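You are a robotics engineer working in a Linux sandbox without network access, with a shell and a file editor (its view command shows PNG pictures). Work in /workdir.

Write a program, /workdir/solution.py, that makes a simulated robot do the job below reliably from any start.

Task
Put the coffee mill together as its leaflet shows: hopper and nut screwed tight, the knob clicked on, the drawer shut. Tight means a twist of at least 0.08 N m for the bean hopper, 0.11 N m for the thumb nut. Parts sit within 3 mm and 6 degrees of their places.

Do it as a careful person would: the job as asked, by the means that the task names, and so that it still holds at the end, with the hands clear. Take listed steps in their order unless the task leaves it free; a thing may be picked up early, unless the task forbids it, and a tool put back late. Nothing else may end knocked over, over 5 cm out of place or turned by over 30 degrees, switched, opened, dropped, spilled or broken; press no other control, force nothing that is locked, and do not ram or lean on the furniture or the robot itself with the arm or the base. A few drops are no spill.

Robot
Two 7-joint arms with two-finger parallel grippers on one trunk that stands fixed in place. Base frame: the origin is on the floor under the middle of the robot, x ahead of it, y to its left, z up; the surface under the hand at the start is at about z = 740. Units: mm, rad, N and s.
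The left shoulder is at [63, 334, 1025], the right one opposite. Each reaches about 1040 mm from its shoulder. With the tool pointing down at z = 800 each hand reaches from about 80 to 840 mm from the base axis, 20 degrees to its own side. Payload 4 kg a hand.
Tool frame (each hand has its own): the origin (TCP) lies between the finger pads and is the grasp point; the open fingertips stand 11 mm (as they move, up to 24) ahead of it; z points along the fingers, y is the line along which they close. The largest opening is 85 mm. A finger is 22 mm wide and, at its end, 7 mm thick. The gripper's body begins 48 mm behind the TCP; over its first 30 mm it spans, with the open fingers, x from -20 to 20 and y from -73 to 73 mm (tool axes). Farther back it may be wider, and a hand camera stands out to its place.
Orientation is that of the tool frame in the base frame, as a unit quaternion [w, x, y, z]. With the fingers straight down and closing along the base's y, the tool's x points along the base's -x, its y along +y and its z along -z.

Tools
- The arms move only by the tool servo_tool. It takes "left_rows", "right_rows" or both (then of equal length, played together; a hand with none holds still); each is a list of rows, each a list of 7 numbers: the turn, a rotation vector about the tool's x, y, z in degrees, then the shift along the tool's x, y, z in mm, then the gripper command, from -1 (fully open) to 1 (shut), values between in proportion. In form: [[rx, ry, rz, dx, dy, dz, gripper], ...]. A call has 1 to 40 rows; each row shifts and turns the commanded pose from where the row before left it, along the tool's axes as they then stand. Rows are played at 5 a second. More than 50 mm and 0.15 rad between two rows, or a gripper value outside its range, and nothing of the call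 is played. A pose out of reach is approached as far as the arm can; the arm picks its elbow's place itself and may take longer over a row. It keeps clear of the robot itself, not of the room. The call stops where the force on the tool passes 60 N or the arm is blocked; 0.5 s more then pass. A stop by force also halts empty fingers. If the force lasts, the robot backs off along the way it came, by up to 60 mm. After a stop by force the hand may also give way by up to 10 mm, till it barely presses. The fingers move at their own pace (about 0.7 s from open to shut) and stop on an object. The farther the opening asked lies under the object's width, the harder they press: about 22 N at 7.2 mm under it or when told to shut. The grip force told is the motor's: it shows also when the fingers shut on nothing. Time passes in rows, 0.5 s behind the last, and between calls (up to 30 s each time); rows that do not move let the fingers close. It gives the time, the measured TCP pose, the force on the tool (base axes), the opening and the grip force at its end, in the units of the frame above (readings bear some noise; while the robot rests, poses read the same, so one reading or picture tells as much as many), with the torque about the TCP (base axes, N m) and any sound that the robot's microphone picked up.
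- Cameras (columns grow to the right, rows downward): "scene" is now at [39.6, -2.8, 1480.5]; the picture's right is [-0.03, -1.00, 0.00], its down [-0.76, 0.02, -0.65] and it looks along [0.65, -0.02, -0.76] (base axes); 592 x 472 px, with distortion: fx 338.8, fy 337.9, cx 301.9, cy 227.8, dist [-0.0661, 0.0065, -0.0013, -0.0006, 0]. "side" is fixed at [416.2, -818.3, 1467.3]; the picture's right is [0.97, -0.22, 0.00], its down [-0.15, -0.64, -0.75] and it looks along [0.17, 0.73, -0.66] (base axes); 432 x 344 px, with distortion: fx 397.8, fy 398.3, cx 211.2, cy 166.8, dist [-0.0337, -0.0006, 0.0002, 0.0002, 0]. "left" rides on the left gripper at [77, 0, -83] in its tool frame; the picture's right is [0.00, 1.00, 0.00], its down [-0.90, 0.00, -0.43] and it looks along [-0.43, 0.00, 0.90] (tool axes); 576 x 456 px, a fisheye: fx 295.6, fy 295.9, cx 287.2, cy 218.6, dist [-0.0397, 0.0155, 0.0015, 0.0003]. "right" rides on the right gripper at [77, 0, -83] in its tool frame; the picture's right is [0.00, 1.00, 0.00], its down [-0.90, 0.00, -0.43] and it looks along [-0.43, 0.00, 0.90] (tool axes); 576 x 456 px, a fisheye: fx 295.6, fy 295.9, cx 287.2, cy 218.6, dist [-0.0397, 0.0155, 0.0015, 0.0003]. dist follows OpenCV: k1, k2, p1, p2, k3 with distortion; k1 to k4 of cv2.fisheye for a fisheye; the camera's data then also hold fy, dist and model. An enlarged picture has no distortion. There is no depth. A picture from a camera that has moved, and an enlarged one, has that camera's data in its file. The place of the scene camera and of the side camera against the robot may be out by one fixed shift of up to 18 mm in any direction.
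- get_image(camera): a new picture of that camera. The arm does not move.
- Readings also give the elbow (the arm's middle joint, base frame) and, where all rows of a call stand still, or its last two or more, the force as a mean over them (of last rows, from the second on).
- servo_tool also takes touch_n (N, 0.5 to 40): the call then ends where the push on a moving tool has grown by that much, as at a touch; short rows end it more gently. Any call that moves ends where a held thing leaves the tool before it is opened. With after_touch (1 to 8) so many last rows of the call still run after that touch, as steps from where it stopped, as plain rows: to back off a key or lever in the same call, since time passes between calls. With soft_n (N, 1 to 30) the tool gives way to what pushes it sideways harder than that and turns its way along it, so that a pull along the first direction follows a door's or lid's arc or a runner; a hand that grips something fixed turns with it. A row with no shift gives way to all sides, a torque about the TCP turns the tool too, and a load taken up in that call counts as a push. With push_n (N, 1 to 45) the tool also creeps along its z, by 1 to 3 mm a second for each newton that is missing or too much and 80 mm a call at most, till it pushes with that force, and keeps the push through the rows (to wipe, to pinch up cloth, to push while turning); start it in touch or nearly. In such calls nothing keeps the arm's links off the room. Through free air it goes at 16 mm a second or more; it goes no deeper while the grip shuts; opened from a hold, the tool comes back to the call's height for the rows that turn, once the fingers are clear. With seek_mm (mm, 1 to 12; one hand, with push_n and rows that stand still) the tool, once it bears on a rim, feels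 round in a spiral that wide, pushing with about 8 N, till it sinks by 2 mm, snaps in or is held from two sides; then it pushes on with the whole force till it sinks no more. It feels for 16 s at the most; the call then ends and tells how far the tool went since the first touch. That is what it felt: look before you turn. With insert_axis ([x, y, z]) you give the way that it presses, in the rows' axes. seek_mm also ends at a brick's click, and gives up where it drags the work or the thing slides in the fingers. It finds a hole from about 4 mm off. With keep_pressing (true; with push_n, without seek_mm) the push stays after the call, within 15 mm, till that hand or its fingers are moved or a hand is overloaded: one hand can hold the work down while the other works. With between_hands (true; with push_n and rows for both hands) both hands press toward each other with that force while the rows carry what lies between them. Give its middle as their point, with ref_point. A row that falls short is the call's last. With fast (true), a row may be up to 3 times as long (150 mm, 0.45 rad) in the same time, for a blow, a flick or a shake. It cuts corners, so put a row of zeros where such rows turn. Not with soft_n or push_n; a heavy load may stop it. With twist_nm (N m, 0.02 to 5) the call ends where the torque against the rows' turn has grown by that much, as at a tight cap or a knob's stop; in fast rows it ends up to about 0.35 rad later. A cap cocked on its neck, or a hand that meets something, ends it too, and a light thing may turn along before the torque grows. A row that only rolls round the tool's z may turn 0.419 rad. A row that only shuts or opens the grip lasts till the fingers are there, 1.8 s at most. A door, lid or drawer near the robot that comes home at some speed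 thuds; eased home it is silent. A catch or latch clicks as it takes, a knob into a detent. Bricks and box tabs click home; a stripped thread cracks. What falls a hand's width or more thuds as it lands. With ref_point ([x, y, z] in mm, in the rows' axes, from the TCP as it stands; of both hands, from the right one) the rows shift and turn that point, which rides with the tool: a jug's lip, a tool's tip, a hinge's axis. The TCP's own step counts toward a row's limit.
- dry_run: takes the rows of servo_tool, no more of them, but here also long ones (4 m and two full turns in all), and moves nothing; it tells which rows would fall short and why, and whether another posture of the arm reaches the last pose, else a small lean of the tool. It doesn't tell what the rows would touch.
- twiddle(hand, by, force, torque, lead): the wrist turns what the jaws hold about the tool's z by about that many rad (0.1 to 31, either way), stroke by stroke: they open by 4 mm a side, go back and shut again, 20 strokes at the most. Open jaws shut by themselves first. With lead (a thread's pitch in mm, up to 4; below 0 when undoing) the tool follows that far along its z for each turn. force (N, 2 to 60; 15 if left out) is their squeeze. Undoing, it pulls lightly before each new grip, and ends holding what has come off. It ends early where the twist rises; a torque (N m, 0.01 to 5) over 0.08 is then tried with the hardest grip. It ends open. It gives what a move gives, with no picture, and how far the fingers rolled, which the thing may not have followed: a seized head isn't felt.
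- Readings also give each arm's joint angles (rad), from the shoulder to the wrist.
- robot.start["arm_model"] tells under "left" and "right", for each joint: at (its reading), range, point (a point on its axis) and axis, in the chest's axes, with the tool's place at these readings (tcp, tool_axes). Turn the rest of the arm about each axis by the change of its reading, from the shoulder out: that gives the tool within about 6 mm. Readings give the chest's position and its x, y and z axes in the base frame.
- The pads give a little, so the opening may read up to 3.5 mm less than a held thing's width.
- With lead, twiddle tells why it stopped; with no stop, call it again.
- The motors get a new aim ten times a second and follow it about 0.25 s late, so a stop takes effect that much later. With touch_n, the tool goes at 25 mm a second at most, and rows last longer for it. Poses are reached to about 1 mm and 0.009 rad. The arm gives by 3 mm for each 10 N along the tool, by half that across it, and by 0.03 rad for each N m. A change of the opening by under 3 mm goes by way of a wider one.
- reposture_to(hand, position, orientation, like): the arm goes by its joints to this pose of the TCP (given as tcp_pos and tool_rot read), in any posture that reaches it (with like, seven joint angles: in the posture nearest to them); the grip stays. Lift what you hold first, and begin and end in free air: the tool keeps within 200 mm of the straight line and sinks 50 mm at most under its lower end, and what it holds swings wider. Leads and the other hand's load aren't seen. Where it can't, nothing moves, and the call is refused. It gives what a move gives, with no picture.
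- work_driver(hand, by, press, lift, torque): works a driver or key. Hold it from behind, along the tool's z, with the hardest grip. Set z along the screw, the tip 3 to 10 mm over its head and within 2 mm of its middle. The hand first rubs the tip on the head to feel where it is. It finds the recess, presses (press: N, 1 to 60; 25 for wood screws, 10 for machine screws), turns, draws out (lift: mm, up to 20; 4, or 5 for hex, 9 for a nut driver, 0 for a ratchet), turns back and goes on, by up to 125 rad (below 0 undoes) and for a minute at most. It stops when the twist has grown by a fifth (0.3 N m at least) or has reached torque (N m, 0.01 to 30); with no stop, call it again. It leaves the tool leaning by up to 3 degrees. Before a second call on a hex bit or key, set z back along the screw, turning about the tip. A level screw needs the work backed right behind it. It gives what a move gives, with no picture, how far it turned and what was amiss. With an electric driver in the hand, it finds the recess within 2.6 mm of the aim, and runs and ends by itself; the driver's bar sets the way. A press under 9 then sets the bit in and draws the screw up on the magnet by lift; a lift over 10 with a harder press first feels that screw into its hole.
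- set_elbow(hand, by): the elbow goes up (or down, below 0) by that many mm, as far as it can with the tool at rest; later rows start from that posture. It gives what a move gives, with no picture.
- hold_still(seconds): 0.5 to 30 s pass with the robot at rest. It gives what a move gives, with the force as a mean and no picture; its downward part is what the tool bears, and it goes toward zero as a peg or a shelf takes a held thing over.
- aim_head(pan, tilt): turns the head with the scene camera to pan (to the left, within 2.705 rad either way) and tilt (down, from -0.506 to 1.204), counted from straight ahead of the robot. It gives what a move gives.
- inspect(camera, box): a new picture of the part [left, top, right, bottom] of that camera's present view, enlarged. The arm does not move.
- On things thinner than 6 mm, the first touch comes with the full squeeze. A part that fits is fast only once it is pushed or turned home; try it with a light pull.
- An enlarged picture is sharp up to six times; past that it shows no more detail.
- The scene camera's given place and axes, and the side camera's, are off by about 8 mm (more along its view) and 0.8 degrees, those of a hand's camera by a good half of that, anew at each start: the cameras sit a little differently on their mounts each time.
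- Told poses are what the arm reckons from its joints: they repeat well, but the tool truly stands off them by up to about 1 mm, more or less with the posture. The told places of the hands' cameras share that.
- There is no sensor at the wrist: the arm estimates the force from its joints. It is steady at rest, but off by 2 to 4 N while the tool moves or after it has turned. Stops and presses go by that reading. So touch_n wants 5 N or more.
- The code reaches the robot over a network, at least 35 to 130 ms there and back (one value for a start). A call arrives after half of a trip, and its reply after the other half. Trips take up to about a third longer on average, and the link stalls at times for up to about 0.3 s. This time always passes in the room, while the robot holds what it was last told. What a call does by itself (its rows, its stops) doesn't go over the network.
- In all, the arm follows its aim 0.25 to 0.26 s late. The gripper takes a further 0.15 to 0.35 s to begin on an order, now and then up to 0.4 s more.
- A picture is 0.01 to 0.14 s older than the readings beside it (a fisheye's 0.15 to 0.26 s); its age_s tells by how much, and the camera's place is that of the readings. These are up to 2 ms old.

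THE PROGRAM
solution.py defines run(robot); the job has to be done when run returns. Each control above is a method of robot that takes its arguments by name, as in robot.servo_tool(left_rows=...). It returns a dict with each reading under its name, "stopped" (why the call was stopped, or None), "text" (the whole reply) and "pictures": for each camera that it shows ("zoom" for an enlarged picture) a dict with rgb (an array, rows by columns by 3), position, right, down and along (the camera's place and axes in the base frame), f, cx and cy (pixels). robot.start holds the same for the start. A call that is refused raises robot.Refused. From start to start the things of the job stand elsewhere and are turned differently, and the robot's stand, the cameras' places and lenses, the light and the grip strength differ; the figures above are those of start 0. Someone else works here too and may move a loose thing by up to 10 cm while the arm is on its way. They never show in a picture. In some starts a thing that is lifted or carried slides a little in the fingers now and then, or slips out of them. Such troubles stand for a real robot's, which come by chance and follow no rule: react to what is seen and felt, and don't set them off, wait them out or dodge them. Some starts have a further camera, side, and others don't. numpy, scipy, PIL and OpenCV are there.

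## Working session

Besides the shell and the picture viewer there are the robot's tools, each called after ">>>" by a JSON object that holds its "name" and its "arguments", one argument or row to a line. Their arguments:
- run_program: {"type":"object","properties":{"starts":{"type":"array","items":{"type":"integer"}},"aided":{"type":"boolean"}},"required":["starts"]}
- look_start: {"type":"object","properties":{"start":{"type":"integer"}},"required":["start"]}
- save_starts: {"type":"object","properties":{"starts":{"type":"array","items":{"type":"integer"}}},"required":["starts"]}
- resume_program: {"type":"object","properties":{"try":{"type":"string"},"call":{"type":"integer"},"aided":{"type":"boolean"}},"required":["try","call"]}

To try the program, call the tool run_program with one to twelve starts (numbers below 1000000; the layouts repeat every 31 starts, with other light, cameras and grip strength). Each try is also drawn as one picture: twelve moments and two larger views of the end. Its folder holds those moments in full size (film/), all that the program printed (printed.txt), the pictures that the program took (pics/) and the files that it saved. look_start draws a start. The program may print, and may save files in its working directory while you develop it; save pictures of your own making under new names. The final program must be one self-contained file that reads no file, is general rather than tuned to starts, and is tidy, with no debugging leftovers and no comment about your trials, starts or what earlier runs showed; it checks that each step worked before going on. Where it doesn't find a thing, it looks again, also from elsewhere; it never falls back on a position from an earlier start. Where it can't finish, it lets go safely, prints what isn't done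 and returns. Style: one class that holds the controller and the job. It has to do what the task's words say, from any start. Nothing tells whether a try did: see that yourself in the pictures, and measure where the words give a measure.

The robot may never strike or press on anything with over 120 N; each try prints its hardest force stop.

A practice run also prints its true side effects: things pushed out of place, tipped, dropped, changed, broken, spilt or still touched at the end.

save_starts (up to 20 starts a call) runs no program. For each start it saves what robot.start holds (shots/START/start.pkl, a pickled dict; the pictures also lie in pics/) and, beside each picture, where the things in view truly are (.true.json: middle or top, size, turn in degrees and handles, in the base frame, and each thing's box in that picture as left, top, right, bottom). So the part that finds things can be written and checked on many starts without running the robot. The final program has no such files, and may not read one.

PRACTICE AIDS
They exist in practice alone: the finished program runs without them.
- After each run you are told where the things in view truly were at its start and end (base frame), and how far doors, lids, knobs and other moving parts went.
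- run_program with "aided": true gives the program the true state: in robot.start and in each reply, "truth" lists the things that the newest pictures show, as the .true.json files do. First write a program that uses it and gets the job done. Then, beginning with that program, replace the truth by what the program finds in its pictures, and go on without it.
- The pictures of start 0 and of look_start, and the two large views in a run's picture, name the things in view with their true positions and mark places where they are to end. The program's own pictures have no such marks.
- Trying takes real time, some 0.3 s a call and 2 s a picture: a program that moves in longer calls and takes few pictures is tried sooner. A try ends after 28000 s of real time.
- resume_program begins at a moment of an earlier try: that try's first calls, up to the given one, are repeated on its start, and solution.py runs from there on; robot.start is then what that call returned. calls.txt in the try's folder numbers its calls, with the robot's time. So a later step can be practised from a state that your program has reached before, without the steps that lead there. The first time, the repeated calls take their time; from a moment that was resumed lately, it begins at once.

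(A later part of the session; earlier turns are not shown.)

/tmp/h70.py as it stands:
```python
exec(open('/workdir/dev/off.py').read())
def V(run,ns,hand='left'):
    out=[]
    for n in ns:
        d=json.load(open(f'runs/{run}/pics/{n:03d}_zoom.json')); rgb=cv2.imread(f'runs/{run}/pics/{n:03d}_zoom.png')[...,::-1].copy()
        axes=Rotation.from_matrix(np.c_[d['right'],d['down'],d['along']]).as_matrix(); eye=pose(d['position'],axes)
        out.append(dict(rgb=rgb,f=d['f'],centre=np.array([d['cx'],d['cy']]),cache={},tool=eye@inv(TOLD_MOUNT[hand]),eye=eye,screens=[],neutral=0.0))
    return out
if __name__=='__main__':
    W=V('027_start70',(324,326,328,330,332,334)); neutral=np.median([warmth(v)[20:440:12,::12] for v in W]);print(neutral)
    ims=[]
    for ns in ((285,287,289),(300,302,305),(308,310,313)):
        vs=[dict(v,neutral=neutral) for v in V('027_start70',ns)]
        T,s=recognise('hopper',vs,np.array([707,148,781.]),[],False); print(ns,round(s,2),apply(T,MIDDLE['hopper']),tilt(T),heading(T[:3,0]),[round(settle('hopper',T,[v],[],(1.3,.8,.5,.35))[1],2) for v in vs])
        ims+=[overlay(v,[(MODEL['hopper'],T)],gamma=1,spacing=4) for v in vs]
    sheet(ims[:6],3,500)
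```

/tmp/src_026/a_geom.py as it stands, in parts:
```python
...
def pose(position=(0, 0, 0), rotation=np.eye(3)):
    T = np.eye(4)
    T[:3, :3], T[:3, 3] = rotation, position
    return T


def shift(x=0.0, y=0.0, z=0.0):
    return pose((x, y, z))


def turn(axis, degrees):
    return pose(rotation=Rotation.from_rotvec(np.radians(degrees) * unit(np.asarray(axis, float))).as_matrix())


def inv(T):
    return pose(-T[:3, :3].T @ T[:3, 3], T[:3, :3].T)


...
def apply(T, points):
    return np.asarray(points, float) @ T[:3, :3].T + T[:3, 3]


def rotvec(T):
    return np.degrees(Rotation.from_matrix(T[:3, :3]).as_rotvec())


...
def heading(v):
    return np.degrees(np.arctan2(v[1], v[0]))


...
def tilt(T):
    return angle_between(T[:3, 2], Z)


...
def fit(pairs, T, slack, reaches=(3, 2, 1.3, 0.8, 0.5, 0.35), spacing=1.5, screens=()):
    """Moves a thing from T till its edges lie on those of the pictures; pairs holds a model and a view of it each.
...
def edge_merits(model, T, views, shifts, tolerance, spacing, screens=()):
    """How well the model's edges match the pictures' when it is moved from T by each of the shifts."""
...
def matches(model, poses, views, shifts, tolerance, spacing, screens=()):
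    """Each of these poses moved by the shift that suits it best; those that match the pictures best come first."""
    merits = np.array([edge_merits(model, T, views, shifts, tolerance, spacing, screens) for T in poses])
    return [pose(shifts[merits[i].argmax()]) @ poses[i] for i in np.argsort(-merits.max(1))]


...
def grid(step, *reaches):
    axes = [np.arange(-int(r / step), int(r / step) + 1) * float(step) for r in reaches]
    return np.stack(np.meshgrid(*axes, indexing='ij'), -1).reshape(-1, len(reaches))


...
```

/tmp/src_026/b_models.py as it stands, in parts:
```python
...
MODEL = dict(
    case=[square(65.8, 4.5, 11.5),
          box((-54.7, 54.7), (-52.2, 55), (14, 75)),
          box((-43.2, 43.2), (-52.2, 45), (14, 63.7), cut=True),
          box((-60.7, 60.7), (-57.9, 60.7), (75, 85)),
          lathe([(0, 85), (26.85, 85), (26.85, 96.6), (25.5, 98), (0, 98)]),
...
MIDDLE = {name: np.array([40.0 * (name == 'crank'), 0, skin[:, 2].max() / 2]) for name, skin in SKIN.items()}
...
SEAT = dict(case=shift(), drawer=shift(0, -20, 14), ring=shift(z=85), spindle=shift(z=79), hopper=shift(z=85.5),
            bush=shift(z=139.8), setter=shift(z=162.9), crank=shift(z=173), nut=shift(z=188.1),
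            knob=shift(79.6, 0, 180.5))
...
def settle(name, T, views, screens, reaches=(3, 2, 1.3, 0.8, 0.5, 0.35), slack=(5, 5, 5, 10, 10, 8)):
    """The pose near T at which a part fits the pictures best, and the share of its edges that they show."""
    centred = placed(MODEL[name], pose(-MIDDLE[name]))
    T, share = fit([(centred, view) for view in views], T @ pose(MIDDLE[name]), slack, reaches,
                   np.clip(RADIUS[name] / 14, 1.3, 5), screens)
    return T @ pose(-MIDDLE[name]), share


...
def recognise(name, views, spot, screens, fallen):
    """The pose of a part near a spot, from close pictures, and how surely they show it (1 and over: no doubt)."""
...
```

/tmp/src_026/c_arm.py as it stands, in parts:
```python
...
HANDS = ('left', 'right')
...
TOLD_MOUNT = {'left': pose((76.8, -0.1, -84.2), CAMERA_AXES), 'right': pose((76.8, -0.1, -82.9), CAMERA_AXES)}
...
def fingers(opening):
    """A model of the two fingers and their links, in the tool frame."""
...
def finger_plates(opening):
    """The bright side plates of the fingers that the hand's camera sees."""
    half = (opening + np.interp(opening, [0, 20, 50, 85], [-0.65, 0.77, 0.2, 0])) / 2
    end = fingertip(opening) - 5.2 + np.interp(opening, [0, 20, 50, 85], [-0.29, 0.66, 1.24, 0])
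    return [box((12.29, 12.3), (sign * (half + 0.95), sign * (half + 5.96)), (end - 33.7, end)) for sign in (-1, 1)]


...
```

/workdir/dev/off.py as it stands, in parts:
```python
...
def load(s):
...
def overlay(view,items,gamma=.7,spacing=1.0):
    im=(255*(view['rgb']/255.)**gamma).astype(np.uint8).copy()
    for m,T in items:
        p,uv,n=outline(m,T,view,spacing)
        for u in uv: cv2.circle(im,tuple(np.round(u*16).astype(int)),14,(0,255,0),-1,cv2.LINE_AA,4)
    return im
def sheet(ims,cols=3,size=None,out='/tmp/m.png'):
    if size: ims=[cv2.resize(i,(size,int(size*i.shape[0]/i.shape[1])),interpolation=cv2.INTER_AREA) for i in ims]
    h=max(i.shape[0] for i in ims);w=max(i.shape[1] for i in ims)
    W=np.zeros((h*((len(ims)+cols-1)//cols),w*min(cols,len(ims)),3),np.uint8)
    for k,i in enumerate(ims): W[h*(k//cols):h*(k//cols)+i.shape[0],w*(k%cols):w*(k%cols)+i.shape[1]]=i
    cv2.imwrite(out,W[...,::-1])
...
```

View /tmp/m.png

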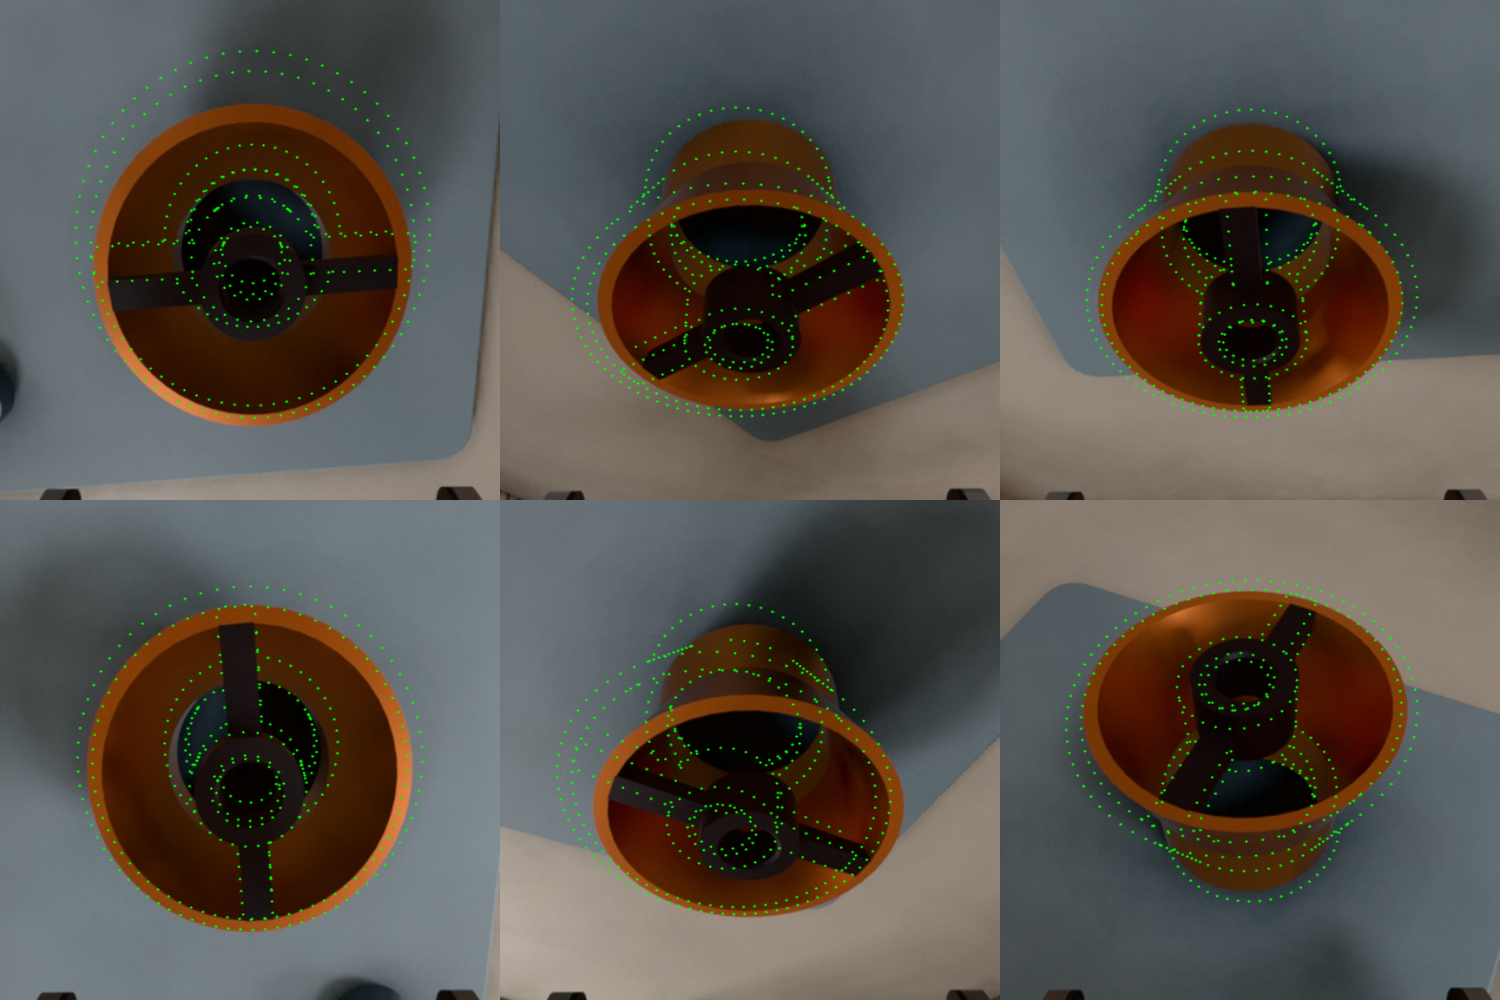

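```bash
cd /workdir; export OMP_NUM_THREADS=1 OPENBLAS_NUM_THREADS=1; cat > /tmp/h70b.py <<'E'
exec(open('/tmp/h70.py').read().split("if __name__")[0])
L=pickle.load(open('dev/layouts.pkl','rb'))
for n in MODEL:
    if n in L[0][0]:
        d={}
        for k in L: d.setdefault(tuple(L[k][0][n]['size']),[]).append(k)
        print(n,d)
print(V('027_start70',(285,))[0]['rgb'].shape,open('runs/027_start70/pics/285_zoom.json').read())
E
python3 /tmp/h70b.py; ls runs | grep -E "start(8|39|70)$"; ls shots
```

```text
case {(132.0, 132.0, 98.0): [0, 1, 2, 3, 4, 5, 6, 7, 8, 9, 10, 11, 12, 13, 14, 15, 16, 17, 18, 19, 20, 21, 22, 23, 24, 25, 26, 27, 28, 29]}
drawer {(96.0, 124.0, 52.0): [0, 1, 2, 3, 4, 5, 6, 7, 8, 9, 10, 11, 12, 13, 14, 15, 16, 17, 18, 19, 20, 21, 22, 23, 24, 25, 26, 27, 28, 29]}
ring {(39.0, 39.0, 24.0): [0, 1, 2, 3, 4, 5, 6, 7, 8, 9, 10, 11, 12, 13, 14, 15, 16, 17, 18, 19, 20, 21, 22, 23, 24, 25, 26, 27, 28, 29]}
spindle {(26.0, 26.0, 120.0): [0, 1, 2, 3, 4, 5, 6, 7, 8, 9, 10, 11, 12, 13, 14, 15, 16, 17, 18, 19, 20, 21, 22, 23, 24, 25, 26, 27, 28, 29]}
hopper {(90.0, 90.0, 67.0): [0, 1, 2, 3, 4, 5, 6, 7, 8, 9, 10, 11, 12, 13, 14, 15, 16, 17, 18, 19, 20, 21, 22, 23, 24, 25, 26, 27, 28, 29]}
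bush {(25.0, 25.0, 23.0): [0, 1, 2, 3, 4, 5, 6, 7, 8, 9, 10, 11, 12, 13, 14, 15, 16, 17, 18, 19, 20, 21, 22, 23, 24, 25, 26, 27, 28, 29]}
setter {(38.0, 38.0, 10.0): [0, 1, 2, 3, 4, 5, 6, 7, 8, 9, 10, 11, 12, 13, 14, 15, 16, 17, 18, 19, 20, 21, 22, 23, 24, 25, 26, 27, 28, 29]}
crank {(104.0, 24.0, 26.0): [0, 1, 2, 3, 4, 5, 6, 7, 8, 9, 10, 11, 12, 13, 14, 15, 16, 17, 18, 19, 20, 21, 22, 23, 24, 25, 26, 27, 28, 29]}
nut {(26.0, 26.0, 19.0): [0, 1, 2, 3, 4, 5, 6, 7, 8, 9, 10, 11, 12, 13, 14, 15, 16, 17, 18, 19, 20, 21, 22, 23, 24, 25, 26, 27, 28, 29]}
knob {(32.0, 32.0, 40.0): [0, 1, 2, 3, 4, 5, 6, 7, 8, 9, 10, 11, 12, 13, 14, 15, 16, 17, 18, 19, 20, 21, 22, 23, 24, 25, 26, 27, 28, 29]}
(576, 576, 3) {"position": [709.3, 173.5, 948.6], "right": [1.0, -0.003, -0.0073], "down": [0.0002, -0.9127, 0.4086], "along": [-0.0079, -0.4085, -0.9127], "f": 607.1, "cx": 282.6, "cy": 462.3, "age_s": 0.244}
010_start8
020_start8
023_start8
027_start70
0
1
10
11
12
13
14
15
16
17
18
19
2
20
21
22
23
24
25
26
27
28
29
3
30
4
5
6
7
8
9
```

```bash
cd /workdir; export OMP_NUM_THREADS=1 OPENBLAS_NUM_THREADS=1; cat > /tmp/c70.py <<'E'
exec(open('/tmp/h70.py').read().split("if __name__")[0])
def calib(run,hand,reach=(13,13,15),show=False):
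    ns=[int(os.path.basename(f)[:3]) for f in sorted(glob.glob(f'runs/{run}/pics/0[0-9][0-9]_zoom.json'))][:12]
    vs=V(run,ns[:6] if hand=='left' else ns[6:],hand)
    pairs=[(finger_plates(w),dict(v,eye=TOLD_MOUNT[hand],screens=[])) for v,w in zip(vs,(85,85,50,50,20,0))]
    shifts = grid(1, *reach)
    merits = sum(edge_merits(model, np.eye(4), [view], shifts, 0.6, 3) for model, view in pairs)
    T, share = fit(pairs, pose(shifts[merits.argmax()]), (3, 3, 3, 1, 1, 1), (1.5, 1.5, 1, 1, 0.7, 0.5, 0.3, 0.2, 0.15))
    M=inv(T)@TOLD_MOUNT[hand]; D=inv(TOLD_MOUNT[hand])@M
    print(run,hand,'best shift',shifts[merits.argmax()],'merit',round(merits.max(),2),'share',round(share,2),'in camera',D[:3,3],rotvec(D),flush=True)
    if show: sheet([overlay(v,[(m,T)],spacing=2) for m,v in pairs],3,400)
    return M
if __name__=='__main__':
    M=calib('027_start70','left',show=True); calib('027_start70','right')
    for ns in ((285,287,289),(300,302,305)):
        vs=[dict(v,neutral=.176,eye=v['tool']@M) for v in V('027_start70',ns)]
        T,s=recognise('hopper',vs,np.array([707,148,781.]),[],False); print(ns,round(s,2),apply(T,MIDDLE['hopper']),tilt(T))
E
time python3 /tmp/c70.py
```

```text
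027_start70 left best shift [-4.  3.  9.] merit 5.7 share 0.59 in camera [-2.74  0.06 -9.96] [-0.02 -0.08  0.33]
027_start70 right best shift [-5.  1. -1.] merit 5.51 share 0.64 in camera [-0.09 -4.46 -1.44] [ 0.07 -0.53 -0.1 ]
(285, 287, 289) 0.63 [708.85 148.09 782.68] 0.12101723596590759
(300, 302, 305) 0.65 [707.74 147.94 781.56] 1.389851369438079
real	0m3.817s
user	0m3.198s
sys	0m0.277s
```

View /tmp/m.png

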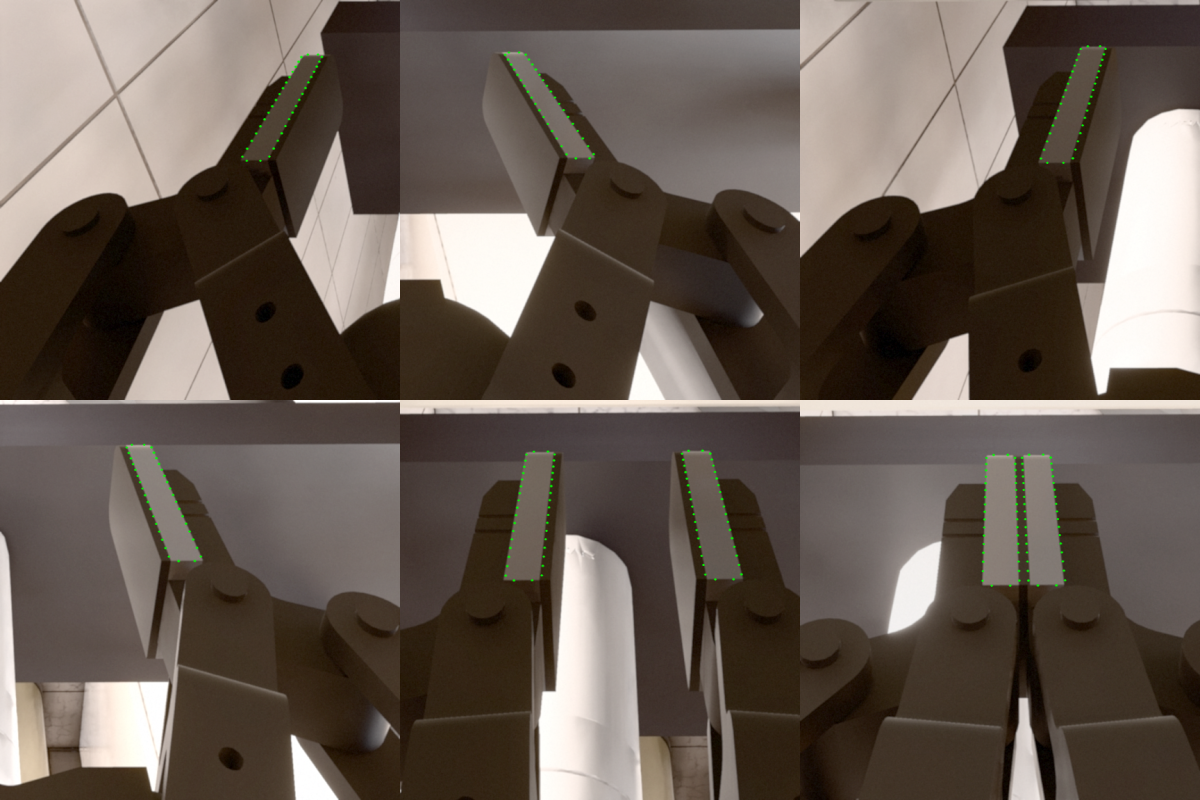

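```bash
cd /workdir; export OMP_NUM_THREADS=1 OPENBLAS_NUM_THREADS=1; cat > /tmp/h70c.py <<'E'
exec(open('/tmp/c70.py').read().split("if __name__=='__main__':\n    M=")[0])
M=calib('027_start70','left');ims=[]
for ns in ((285,287,289),(300,302,305)):
    vs=[dict(v,neutral=.176,eye=v['tool']@M) for v in V('027_start70',ns)]
    T,s=recognise('hopper',vs,np.array([707,148,781.]),[],False); print(ns,round(s,2),apply(T,MIDDLE['hopper']),tilt(T),[round(settle('hopper',T,[v],[],(1.3,.8,.5,.35))[1]/.45,2) for v in vs])
    ims+=[overlay(v,[(MODEL['hopper'],T)],gamma=.8,spacing=4) for v in vs]
    for axis,nm in ((X,'x'),(Y,'y'),(Z,'z')):
        print(nm,[round(settle('hopper',T,[dict(v,eye=v['tool']@shift(12)@turn(axis,a)@shift(-12)@M) for v in vs],[])[1]/.45,2) for a in np.linspace(-1.2,1.2,9)])
    print('along',[round(settle('hopper',T,[dict(v,eye=v['tool']@M@shift(z=a)) for v in vs],[])[1]/.45,2) for a in np.linspace(-6,6,9)])
sheet(ims,3,500)
E
time python3 /tmp/h70c.py; sed -n '/^def edge_offsets/,/^def warmth/p' src/a_geom.py; grep -n "^def logarithm" -B2 -A22 src/a_geom.py
```

```text
027_start70 left best shift [-4.  3.  9.] merit 5.7 share 0.59 in camera [-2.74  0.06 -9.96] [-0.02 -0.08  0.33]
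(285, 287, 289) 0.63 [708.85 148.09 782.68] 0.12101723596590759 [0.67, 0.77, 0.84]
x [0.55, 0.52, 0.58, 0.61, 0.63, 0.64, 0.63, 0.6, 0.6]
y [0.62, 0.62, 0.62, 0.64, 0.63, 0.63, 0.66, 0.66, 0.63]
z [0.66, 0.65, 0.64, 0.64, 0.63, 0.63, 0.62, 0.6, 0.57]
along [1.16, 1.23, 0.86, 0.65, 0.63, 0.6, 0.5, 0.5, 0.51]
(300, 302, 305) 0.65 [707.74 147.94 781.56] 1.389851369438079 [1.58, 1.41, 0.81]
x [0.61, 0.64, 0.66, 0.67, 0.65, 0.62, 0.6, 0.59, 0.57]
y [0.55, 0.52, 0.57, 0.6, 0.65, 0.68, 0.67, 0.71, 0.71]
z [0.61, 0.6, 0.6, 0.63, 0.65, 0.68, 0.7, 0.7, 0.69]
along [1.01, 1.19, 0.82, 0.71, 0.65, 0.61, 0.53, 0.52, 0.51]
def edge_offsets(view, p, uv, normal, reach):
    """For each edge point, how far (mm) along its normal the picture's edge lies, and how plain that edge is."""
    scale = view['f'] / apply(inv(view['eye']), p)[:, 2]
    step = max(reach * np.median(scale) / 5, 0.7)
    image = smoothed(view, 1 if step < 1.5 else 2 if step < 3 else 3)
    k = np.arange(-13, 14)
    line = uv[:, None] + normal[:, None] * (k * step)[:, None]
    aside = np.c_[normal[:, 1], -normal[:, 0]][:, None] * max(2.0, step)
    profile = (sample(image, line) + sample(image, line + aside) + sample(image, line - aside)) / 3
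    slope = np.linalg.norm(profile[:, 2:] - profile[:, :-2], axis=2) * max(1.0, 1.5 / step)
    before, here, after = slope[:, :-2], slope[:, 1:-1], slope[:, 2:]
    plain = here ** 2 / (here ** 2 + 0.08 ** 2)
    merit = plain * here ** 0.25 * np.exp(-0.5 * (k[2:-2] / 5) ** 2) * (here >= before) * (here >= after)
    best = np.arange(len(p)), merit.argmax(1)
    fine = 0.5 * (after[best] - before[best]) / np.maximum(2 * here[best] - before[best] - after[best], 1e-6)
    return (k[2:-2][best[1]] + np.clip(fine, -0.5, 0.5)) * step / scale, plain[best] * (merit[best] > 0), scale


def fit(pairs, T, slack, reaches=(3, 2, 1.3, 0.8, 0.5, 0.35), spacing=1.5, screens=()):
    """Moves a thing from T till its edges lie on those of the pictures; pairs holds a model and a view of it each.

    slack: how far T may be off (three shifts, three turns). Gives the pose and the share of edges found.
    """
    start, stiffness, share = T, 1 / np.square(np.maximum(slack, 1e-3)), 0.0
    for reach in reaches:
        rates, offsets, weights = [], [], []
        for model, view in pairs:
            p, uv, normal = outline(model, T, view, spacing, screens)
            if len(p) < 5:
                continue
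            offset, plain, scale = edge_offsets(view, p, uv, normal, reach)
            push = np.stack([((pixels(view, p + 0.01 * a) - uv) * normal).sum(1) / scale / 0.01 for a in (X, Y, Z)], 1)
            rates.append(np.c_[push, np.radians(np.cross(p - T[:3, 3], push))])
            offsets.append(offset)
            weights.append(plain)
        if not rates:
            return start, 0.0
        J, offset, plain = np.vstack(rates), np.concatenate(offsets), np.concatenate(weights)
        gone = np.r_[T[:3, 3] - start[:3, 3], rotvec(T @ inv(start))]
        step, miss = np.zeros(6), offset
        for _ in range(6):
            w = plain / (1 + (miss / (0.6 * reach)) ** 2) ** 2 * min(1.0, 60 / len(J)) / reach ** 2
            step = np.linalg.solve(J.T * w @ J + np.diag(stiffness), J.T * w @ offset - stiffness * gone)
            miss = offset - J @ step
        T = nudged(T, step)
        share = float(np.mean(plain * np.exp(-0.5 * (miss / (0.7 * reach)) ** 2)))
    return T, share


@layer
def edge_field(view, spread):
    """Edge strength and doubled direction at each pixel, spread over so many pixels."""
    blur = 1 if spread < 3 else 2 if spread < 8 else 3
    gy, gx = np.gradient(logarithm(view, blur), axis=(0, 1))
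    xx, yy, xy = (np.einsum('ijk,ijk->ij', a, b) for a, b in ((gx, gx), (gy, gy), (gx, gy)))
    field = np.dstack([xx - yy, 2 * xy]) / (xx + yy + 0.035 ** 2 / blur)[..., None]
    return np.clip(cv2.GaussianBlur(field, (0, 0), spread) * max(1.0, spread / blur / 1.5), -7, 7)


def warmth(view):
232-
233-
234:def logarithm(view, blur):
235-    """The picture's logarithm, in which an edge is as strong in shade as in light."""
236-    return np.log(cv2.GaussianBlur(view['rgb'].astype(np.float32), (0, 0), blur) + 14)
237-
238-
239-smoothed = layer(logarithm)
240-
241-
242-def outline(model, T, view, spacing, screens=()):
243-    """The edge points of a model at T that the view shows: their places, pixels and pixel normals."""
244-    eye = view['eye'][:3, 3]
245-    own_eye = apply(inv(T), eye)
246-    p, t = edges(model, own_eye, spacing)
247-    seen = unhidden(model, p, own_eye)
248-    p, t = apply(T, p[seen]), t[seen] @ T[:3, :3].T
249-    uv = pixels(view, p)
250-    seen = (uv > 4).all(1) & (uv < np.array(view['rgb'].shape[1::-1]) - 5).all(1)
251-    seen &= apply(inv(view['eye']), p)[:, 2] > 10
252-    for other, place in [*screens, *view['screens']]:
253-        seen[seen] = unhidden(other, apply(inv(place), p[seen]), apply(inv(place), eye))
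254-    p, t, uv = p[seen], t[seen], uv[seen]
255-    along = unit(pixels(view, p + 0.1 * t) - uv)
256-    return p, uv, np.c_[-along[:, 1], along[:, 0]]
real	0m7.629s
user	0m7.278s
sys	0m0.199s
```

View /tmp/m.png

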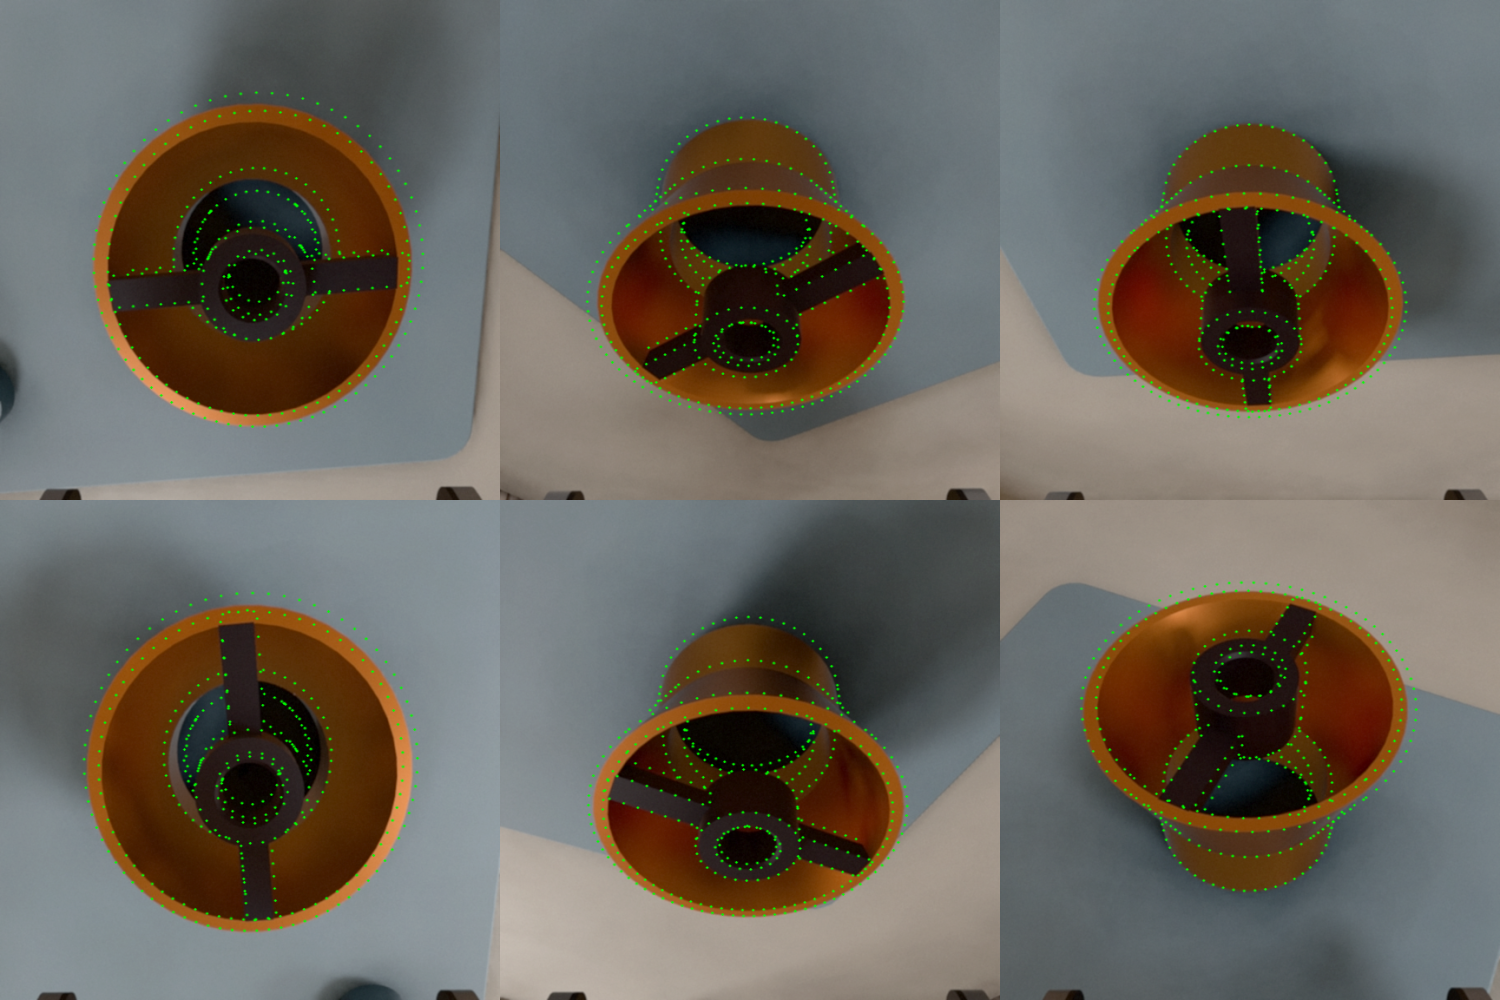

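>>> {"name": "save_starts", "arguments": {
  "starts": [70,69,60]
}}

```text
shots/70: start.pkl, pics/000_scene.true.json, pics/000_right.true.json, pics/000_left.true.json, pics/000_side.true.json
shots/69: start.pkl, pics/000_scene.true.json, pics/000_right.true.json, pics/000_left.true.json, pics/000_side.true.json
shots/60: start.pkl, pics/000_scene.true.json, pics/000_right.true.json, pics/000_left.true.json, pics/000_side.true.json
```

```bash
cd /workdir; export OMP_NUM_THREADS=1 OPENBLAS_NUM_THREADS=1; cat > /tmp/tm.py <<'E'
exec(open('/workdir/dev/off.py').read())
for s in sorted(map(int,os.listdir('shots'))):
    S=pickle.load(open(f'shots/{s}/start.pkl','rb'));o=[]
    for h in HANDS:
        w,x,y,z=S[h+'_tool_rot'];T=pose(S[h+'_tcp_pos'],Rotation.from_quat([x,y,z,w]).as_matrix());p=S['pictures'][h]
        E=pose(p['position'],Rotation.from_matrix(np.c_[p['right'],p['down'],p['along']]).as_matrix());D=inv(TOLD_MOUNT[h])@inv(T)@E
        o+=[D[:3,3],rotvec(D),round(p['f'],1)]
    print(s,*o)
E
python3 /tmp/tm.py
```

```text
0 [-0.1   0.23  0.44] [ 0.01 -0.02  0.01] 295.6 [-0.02 -0.22  0.23] [0.   0.02 0.  ] 295.6
1 [ 0.1  -0.05 -0.36] [ 0.09  0.02 -0.09] 295.6 [ 0.45 -0.4  -0.08] [ 0.04  0.02 -0.02] 295.6
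2 [ 0.4  -0.23 -0.44] [ 0.   -0.05  0.  ] 295.6 [0.62 0.19 0.37] [-0.05 -0.11  0.03] 295.6
3 [ 0.6  -0.23 -0.22] [0.04 0.03 0.03] 295.6 [0.1  0.05 0.36] [ 0.03  0.01 -0.01] 295.6
4 [ 0.19 -0.31  0.35] [-0.01 -0.01  0.06] 295.6 [ 0.17 -0.36 -0.01] [ 0.04 -0.07  0.03] 295.6
5 [0.15 0.   0.22] [-0.08 -0.12  0.08] 295.6 [-0.55 -0.49  0.1 ] [-0.1  -0.11  0.07] 295.6
6 [0.1  0.32 0.26] [-0.03 -0.03  0.03] 295.6 [-0.4  -0.13  0.05] [-0.1  -0.03  0.05] 295.6
7 [ 0.5  -0.05 -0.36] [-0.01 -0.09 -0.04] 295.6 [ 0.2  -0.09 -0.04] [-0.08 -0.08 -0.04] 295.6
8 [ 0.23 -0.32 -0.33] [-0.05 -0.03  0.01] 295.6 [0.3  0.22 0.38] [ 0.03 -0.03 -0.01] 295.6
9 [ 0.3  -0.18 -0.02] [-0.08  0.01 -0.  ] 295.6 [0.4  0.05 0.13] [-0.11  0.04 -0.02] 295.6
10 [ 0.15  0.26 -0.32] [0.03 0.02 0.11] 295.6 [0.05 0.18 0.31] [0.02 0.   0.06] 295.6
11 [-0.2   0.08 -0.4 ] [-0.01 -0.03  0.04] 295.6 [ 0.2  -0.63 -0.08] [ 0.01 -0.03  0.06] 295.6
12 [0.2  0.14 0.4 ] [0.06 0.04 0.09] 295.6 [-0.05  0.4   0.02] [0.13 0.05 0.15] 295.6
13 [-0.02  0.17 -0.42] [0.09 0.01 0.06] 295.6 [ 0.26 -0.5   0.19] [0.03 0.01 0.08] 295.6
14 [ 0.22 -0.05 -0.36] [-0.09 -0.07  0.07] 295.6 [0.61 0.09 2.98] [-0.03 -0.   -0.03] 295.6
15 [ 0.25 -0.27 -0.23] [-0.03 -0.06  0.03] 295.6 [0.05 0.04 0.29] [ 0.02 -0.06 -0.01] 295.6
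16 [ 0.1   0.49 -0.32] [ 0.02 -0.04  0.03] 295.6 [0.2  0.   0.22] [ 0.01 -0.08  0.06] 295.6
17 [ 0.1  -0.23 -0.22] [-0.01  0.01  0.03] 295.6 [ 0.45 -0.04  0.09] [0.01 0.06 0.13] 295.6
18 [ 0.25 -0.41 -0.31] [-0.04 -0.01 -0.06] 295.6 [ 0.3  -0.54 -0.03] [-0.1   0.05 -0.13] 295.6
19 [ 0.2  -0.22  0.23] [-0.06  0.06  0.03] 295.6 [ 0.17 -0.09 -0.27] [-0.06  0.04 -0.07] 295.6
20 [ 0.35 -0.59 -0.39] [-0.01 -0.07  0.03] 295.6 [ 0.4  -0.41  0.08] [ 0.04 -0.01  0.01] 295.6
21 [ 0.6  -0.14 -0.4 ] [-0.02 -0.04 -0.04] 295.6 [0.3  0.32 0.49] [ 0.02 -0.03 -0.05] 295.6
22 [ 0.65 -0.14 -0.4 ] [ 0.06 -0.04  0.1 ] 295.6 [0.45 0.09 0.04] [ 0.01 -0.02  0.07] 295.6
23 [0.25 0.   0.22] [0.03 0.   0.07] 295.6 [-0.05  0.03 -0.38] [ 0.01 -0.01  0.11] 295.6
24 [0.2  0.27 0.13] [-0.13  0.07  0.05] 295.6 [0.05 0.26 0.07] [-0.09 -0.04  0.09] 295.6
25 [-0.05 -0.31  0.18] [ 0.02 -0.04  0.06] 295.6 [ 0.52 -0.35  0.28] [-0.   -0.12  0.01] 295.6
26 [ 0.34 -0.63 -0.3 ] [-0.22  0.03 -0.13] 295.6 [ 0.25 -0.05  0.03] [-0.1  -0.02  0.01] 295.6
27 [-0.35  0.31 -0.19] [-0.13 -0.05  0.05] 295.6 [-0.2  -0.18 -0.09] [-0.15  0.02 -0.  ] 295.6
28 [-0.15  0.31  0.04] [ 0.01 -0.04 -0.04] 295.6 [-0.1  -0.46 -0.28] [ 0.01  0.05 -0.11] 295.6
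29 [0.   0.09 0.04] [-0.1   0.09 -0.07] 295.6 [-0.15 -0.22  0.23] [-0.06  0.09 -0.08] 295.6
30 [-0.3   0.    0.22] [-0.03  0.07  0.04] 295.6 [ 0.2  -0.31  0.18] [-0.06  0.03  0.08] 295.6
60 [-0.16 -0.09  0.18] [-0.    0.06 -0.12] 295.6 [ 0.05 -0.27  0.03] [ 0.08  0.03 -0.05] 295.6
69 [0.45 0.26 0.07] [-0.01  0.06 -0.04] 295.6 [-0.05  0.32  0.26] [-0.06  0.01  0.06] 295.6
70 [-0.26 -0.05  4.74] [0.02 0.01 0.13] 295.6 [-0.1  -0.22  0.  ] [-0.04  0.04  0.06] 295.6
```

```bash
cd /workdir; export OMP_NUM_THREADS=1 OPENBLAS_NUM_THREADS=1; cat > /tmp/ls.py <<'E'
import json,glob,os,sys,numpy as np
run,lo,hi=sys.argv[1],int(sys.argv[2]),int(sys.argv[3])
calls=[l.split() for l in open(f'runs/{run}/calls.txt')]
pics=sorted(glob.glob(f'runs/{run}/pics/*_zoom.json'));k=0;prev=0;line=''
for c in calls:
    if len(c)<4 or not c[0].isdigit(): continue
    n,t,tool=int(c[0]),float(c[1]),c[3]
    if tool=='inspect':
        d=json.load(open(pics[k]));name=os.path.basename(pics[k])[:3];k+=1
        if lo<=n<=hi:
            print(n,line,'| pic',name,[round(v) for v in d['position']],[round(v,1) for v in d['along']],round(d['f']));line=''
    elif lo<=n<=hi: line+=f'{tool[:5] if tool!="servo_tool" else ""}{t-prev:.0f} '
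    prev=t
E
python3 /tmp/ls.py 027_start69 615 850
```

```text
628 5 5 repos1 5 6 repos2 1 3 3 1 1 2 3  | pic 685 [458, -3, 1040] [-0.4, 0.0, -0.9] 624
630 7  | pic 687 [298, 79, 992] [0.7, -0.4, -0.6] 627
634 8 6 set_e2  | pic 692 [379, 6, 1184] [0.4, 0.0, -0.9] 627
636 7  | pic 694 [522, 54, 1163] [-0.5, -0.3, -0.8] 627
639 4 2  | pic 697 [594, -295, 931] [-0.5, -0.0, -0.8] 1195
641 4  | pic 699 [453, -412, 904] [0.4, 0.6, -0.7] 1192
644 7 1  | pic 702 [443, -195, 904] [0.4, -0.6, -0.7] 1195
646 12  | pic 704 [568, -301, 900] [-0.4, -0.0, -0.9] 1222
653 1 2 2 1 1 1  | pic 711 [570, -301, 887] [-0.4, 0.0, -0.9] 1170
670 8 6 repos1 6 6 repos2 6 5 repos1 1 3 3 1 1 2 4  | pic 729 [458, -2, 1041] [-0.4, 0.0, -0.9] 627
672 7  | pic 731 [298, 79, 992] [0.7, -0.4, -0.6] 627
675 8 6  | pic 734 [380, 8, 1184] [0.4, -0.0, -0.9] 627
677 7  | pic 736 [522, 53, 1163] [-0.5, -0.3, -0.8] 627
680 3 2  | pic 739 [548, -294, 946] [-0.3, -0.0, -1.0] 1193
682 4  | pic 741 [454, -411, 903] [0.4, 0.6, -0.7] 1182
685 7 3  | pic 744 [400, -243, 904] [0.6, -0.4, -0.7] 1193
687 14  | pic 747 [568, -300, 900] [-0.4, 0.0, -0.9] 1234
694 1 2 2 1 1 1  | pic 754 [572, -301, 886] [-0.4, 0.0, -0.9] 1182
711 8 6 repos1 6 6 repos2 6 6 repos1 1 3 3 2 2 2 3  | pic 771 [458, -4, 1039] [-0.4, 0.0, -0.9] 618
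713 8  | pic 773 [299, 79, 992] [0.7, -0.4, -0.6] 626
716 8 6  | pic 776 [379, 8, 1184] [0.4, -0.0, -0.9] 628
718 7  | pic 779 [522, 53, 1163] [-0.5, -0.3, -0.8] 628
721 4 2  | pic 782 [548, -296, 947] [-0.3, 0.0, -1.0] 1184
723 4  | pic 784 [454, -412, 903] [0.4, 0.6, -0.7] 1192
726 7 3  | pic 787 [400, -244, 904] [0.6, -0.4, -0.7] 1193
728 12  | pic 789 [568, -299, 901] [-0.4, -0.0, -0.9] 1235
735 1 2 2 1 1 1  | pic 796 [571, -299, 886] [-0.4, -0.0, -0.9] 1175
753 8 6 repos1 6 6 repos2 6 5 repos1 1 3 3 1 1 1 3 4  | pic 815 [457, -2, 1040] [-0.4, -0.0, -0.9] 623
755 8  | pic 817 [299, 79, 992] [0.7, -0.4, -0.6] 624
759 8 6 set_e2  | pic 821 [381, 7, 1182] [0.4, -0.0, -0.9] 624
761 7  | pic 823 [522, 54, 1161] [-0.5, -0.3, -0.8] 624
764 3 2  | pic 826 [547, -294, 948] [-0.3, 0.0, -0.9] 1180
766 5  | pic 828 [451, -411, 907] [0.4, 0.6, -0.7] 1193
769 7 3  | pic 831 [400, -241, 906] [0.6, -0.4, -0.7] 1184
771 7  | pic 833 [447, -393, 1178] [-0.2, 0.0, -1.0] 444
773 2  | pic 835 [461, -190, 1178] [-0.2, -0.0, -1.0] 442
775 2  | pic 837 [581, -189, 1178] [-0.2, -0.0, -1.0] 442
777 2  | pic 839 [584, -376, 1178] [-0.2, 0.0, -1.0] 442
779 3  | pic 841 [609, -293, 928] [-0.5, -0.0, -0.9] 1208
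781 4  | pic 843 [459, -193, 902] [0.4, -0.6, -0.7] 1206
784 7 1  | pic 846 [468, -407, 901] [0.4, 0.6, -0.7] 1207
788 10 3 set_e2  | pic 850 [429, -270, 884] [0.5, -0.2, -0.8] 1366
795 1 2 1 1 1 1  | pic 858 [435, -282, 871] [0.5, -0.2, -0.8] 1095
800 8 3 set_e2 1  | pic 863 [620, -11, 894] [-0.2, 0.7, -0.7] 1104
803 2 1  | pic 866 [606, 42, 932] [-0.1, 0.4, -0.9] 1450
810 2 1 2 1 4 4  | pic 873 [672, 58, 918] [-0.5, -0.0, -0.9] 1211
812 4  | pic 875 [596, -50, 894] [0.0, 0.7, -0.7] 1210
814 7  | pic 877 [534, 185, 934] [0.4, -0.6, -0.7] 1561
817 7 3  | pic 880 [567, -75, 995] [-0.7, 0.4, -0.6] 606
819 4  | pic 882 [385, 6, 1053] [-0.1, 0.0, -1.0] 601
821 3  | pic 884 [535, 34, 1084] [-0.7, -0.0, -0.7] 601
823 4  | pic 886 [398, -79, 1058] [0.4, 0.7, -0.6] 601
825 3  | pic 888 [600, -26, 925] [0.0, 0.5, -0.8] 1206
827 6  | pic 890 [590, 144, 924] [-0.0, -0.5, -0.8] 1196
829 2  | pic 892 [596, 27, 917] [0.0, 0.2, -1.0] 1366
836 1 2 2 1 1 1  | pic 899 [597, 54, 909] [-0.0, 0.2, -1.0] 1000
839 6 1  | pic 902 [565, -38, 1009] [-0.6, 0.7, -0.3] 1000
840  | pic 903 [565, -38, 1009] [-0.6, 0.7, -0.3] 477
846 2 4 1 1 2  | pic 910 [542, -35, 1069] [-0.4, 0.7, -0.6] 769
849 7 1  | pic 913 [378, 49, 1070] [0.8, -0.0, -0.6] 775
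```

```bash
cd /workdir; python3 /tmp/ls.py 027_start60 105 290
```

```text
106 2  | pic 126 [229, -62, 1060] [0.7, 0.0, -0.8] 604
108 9  | pic 129 [656, 32, 1001] [0.6, 0.3, -0.8] 604
110 3  | pic 131 [751, 126, 1023] [-0.0, 0.1, -1.0] 604
112 6  | pic 133 [749, 252, 965] [0.0, -0.8, -0.6] 604
114 8  | pic 136 [806, 123, 938] [-0.3, 0.0, -1.0] 451
121 1 2 1 1 1 1  | pic 143 [811, 122, 924] [-0.3, 0.0, -1.0] 288
124 5 1  | pic 147 [449, 424, 912] [0.1, -0.3, -1.0] 287
130 2 1 2 1 2  | pic 153 [487, 431, 1012] [0.2, -0.4, -0.9] 596
133 2 set_e2  | pic 157 [589, 253, 961] [-0.2, 0.3, -0.9] 591
136 7 2  | pic 160 [368, 307, 955] [0.7, 0.4, -0.5] 592
138 6  | pic 163 [320, -84, 1040] [0.4, 0.2, -0.9] 588
141 2 set_e2  | pic 166 [488, 13, 994] [-0.3, -0.2, -0.9] 597
143 7  | pic 168 [564, 456, 933] [-0.4, -0.2, -0.9] 495
150 1 2 1 1 1 1  | pic 176 [563, 455, 919] [-0.4, -0.2, -0.9] 303
153 5 1  | pic 179 [238, 78, 910] [-0.2, -0.4, -0.9] 304
165 2 2 4 2 1 4 3 1 1 2 2  | pic 193 [558, 390, 1011] [-0.5, -0.0, -0.9] 586
167 4  | pic 195 [510, 224, 957] [0.0, 0.8, -0.5] 596
169 3  | pic 197 [368, 306, 956] [0.7, 0.4, -0.5] 592
171 6  | pic 199 [321, -87, 1041] [0.4, 0.2, -0.9] 596
173 2  | pic 202 [488, 12, 994] [-0.4, -0.2, -0.9] 604
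176 7 2  | pic 205 [510, 476, 934] [-0.2, -0.4, -0.9] 500
183 1 2 1 1 1 1  | pic 212 [510, 475, 918] [-0.2, -0.4, -0.9] 303
186 5 1  | pic 216 [236, 69, 909] [-0.2, -0.4, -0.9] 304
198 2 2 1 1 1 5 3 1 1 3 2  | pic 229 [559, 389, 1011] [-0.5, -0.0, -0.9] 587
200 4  | pic 231 [512, 223, 956] [0.0, 0.8, -0.5] 591
202 3  | pic 233 [368, 305, 957] [0.7, 0.4, -0.5] 596
204 4  | pic 235 [325, -89, 1041] [0.4, 0.2, -0.9] 602
206 2  | pic 237 [493, 6, 994] [-0.4, -0.2, -0.9] 604
209 8 2  | pic 241 [504, 472, 934] [-0.2, -0.4, -0.9] 498
216 1 2 1 1 1 1  | pic 248 [506, 473, 919] [-0.2, -0.4, -0.9] 303
219 5 1  | pic 251 [233, 57, 912] [-0.1, -0.4, -0.9] 304
231 2 2 1 1 1 5 3 1 1 3 2  | pic 264 [558, 391, 1012] [-0.5, -0.0, -0.9] 591
233 4  | pic 266 [511, 225, 955] [-0.0, 0.8, -0.5] 591
235 3  | pic 269 [367, 308, 956] [0.7, 0.4, -0.5] 592
237 6  | pic 271 [331, -92, 1041] [0.4, 0.2, -0.9] 603
239 2  | pic 273 [497, 6, 994] [-0.4, -0.2, -0.9] 603
242 8 2  | pic 276 [497, 474, 934] [-0.1, -0.4, -0.9] 501
249 1 2 1 1 1 1  | pic 284 [498, 474, 918] [-0.1, -0.4, -0.9] 303
252 6 1  | pic 287 [230, 51, 909] [-0.1, -0.4, -0.9] 303
261 2 2 4 1 1 1 3 2  | pic 297 [412, -68, 1038] [-0.4, -0.0, -0.9] 608
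263 5  | pic 299 [240, 6, 988] [0.7, -0.4, -0.6] 612
265 2  | pic 301 [235, 57, 922] [0.4, -0.7, -0.6] 604
267 7  | pic 303 [301, -174, 924] [-0.0, 0.8, -0.6] 607
274 4 4 1 1 1 2  | pic 311 [414, -68, 1036] [-0.5, 0.0, -0.9] 587
276 5  | pic 313 [241, 6, 986] [0.7, -0.4, -0.5] 592
278 2  | pic 315 [239, 55, 924] [0.4, -0.7, -0.6] 607
280 7  | pic 317 [304, -174, 924] [0.0, 0.8, -0.6] 605
283 3 3  | pic 320 [438, 157, 930] [-0.3, -0.0, -0.9] 1199
285 4  | pic 322 [402, 274, 890] [-0.0, -0.8, -0.6] 1202
288 7 2  | pic 326 [300, 96, 888] [0.7, 0.4, -0.6] 1192
290 8  | pic 328 [338, -93, 1042] [0.4, 0.2, -0.9] 599
```

```bash
cd /workdir; export OMP_NUM_THREADS=1 OPENBLAS_NUM_THREADS=1; cat > /tmp/d60.py <<'E'
exec(open('/tmp/c70.py').read().split("if __name__=='__main__':\n    M=")[0])
run='027_start60';M=calib(run,'left');ims=[]
C=shift(363,-60,740)@turn(Z,-115)
for mill,g in (((163,166),179),((199,202),216),((235,237),251),((271,273),287)):
    vs=[dict(v,eye=v['tool']@M) for v in V(run,mill)]
    turns=[C@turn(Z,a) for a in range(-12,13,2)]
    C=matches(MODEL['housing'],turns,vs,grid(2,14,14,0),1.5,6)[0]
    C,s=settle('case',C,vs,[],(2,1.3,.8,.5,.35),(4,4,.6,.1,.1,3));print('case',C[:3,3],round(heading(C[:3,0]),1),round(s,2))
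    v=V(run,(g,))[0];v=dict(v,eye=v['tool']@M,screens=[(fingers(7),v['tool'])])
    D=C@SEAT['drawer']@shift(0,-112,6.5)
    D=matches(MODEL['drawer'],[D],[v],grid(1.5,8,8,8),1.2,4)[0]
    D,s=settle('drawer',D,[v],[],(2,1.3,.8,.5,.35),(3,3,3,3,3,3));R=inv(C@SEAT['drawer'])@D
    print(' drawer',R[:3,3],rotvec(R),round(s,2),'back end',apply(R,(0,61.5,0)),'tool',(inv(C)@v['tool'])[:3,3],(inv(C)@v['tool'])[:3,:3].round(2).tolist())
    ims.append(overlay(v,[(MODEL['drawer'],D),(MODEL['case'],C)],spacing=3))
sheet(ims,2,576)
E
python3 /tmp/d60.py
```

```text
027_start60 left best shift [ 4. -2.  3.] merit 5.35 share 0.6 in camera [ 1.96  5.07 -0.79] [ 0.07  0.01 -0.27]
case [359.08 -61.44 740.32] -115.0 0.41
 drawer [   0.14 -111.87    7.13] [ 0.33  0.   -0.29] 0.61 back end [  0.45 -50.37   7.49] tool [   1.4  -168.3    85.58] [[-1.0, 0.01, 0.0], [0.01, 1.0, 0.01], [-0.0, 0.01, -1.0]]
case [363.78 -64.24 740.77] -111.7 0.45
 drawer [   0.08 -110.91    6.31] [0.44 0.45 0.26] 0.63 back end [ -0.19 -49.41   6.78] tool [   0.93 -167.39   84.83] [[-1.0, -0.01, 0.01], [-0.01, 1.0, 0.01], [-0.01, 0.01, -1.0]]
case [368.2  -66.81 740.81] -108.2 0.54
 drawer [   0.74 -109.63    8.  ] [0.04 0.1  0.5 ] 0.6 back end [  0.2  -48.14   8.04] tool [   1.37 -166.02   86.62] [[-1.0, -0.01, -0.0], [-0.01, 1.0, 0.0], [0.0, 0.0, -1.0]]
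case [369.8  -68.05 741.05] -106.8 0.46
 drawer [   1.   -109.84    4.94] [0.48 0.53 0.63] 0.6 back end [  0.33 -48.35   5.46] tool [   2.42 -166.55   83.25] [[-1.0, -0.01, -0.01], [-0.01, 1.0, 0.01], [0.01, 0.01, -1.0]]
```

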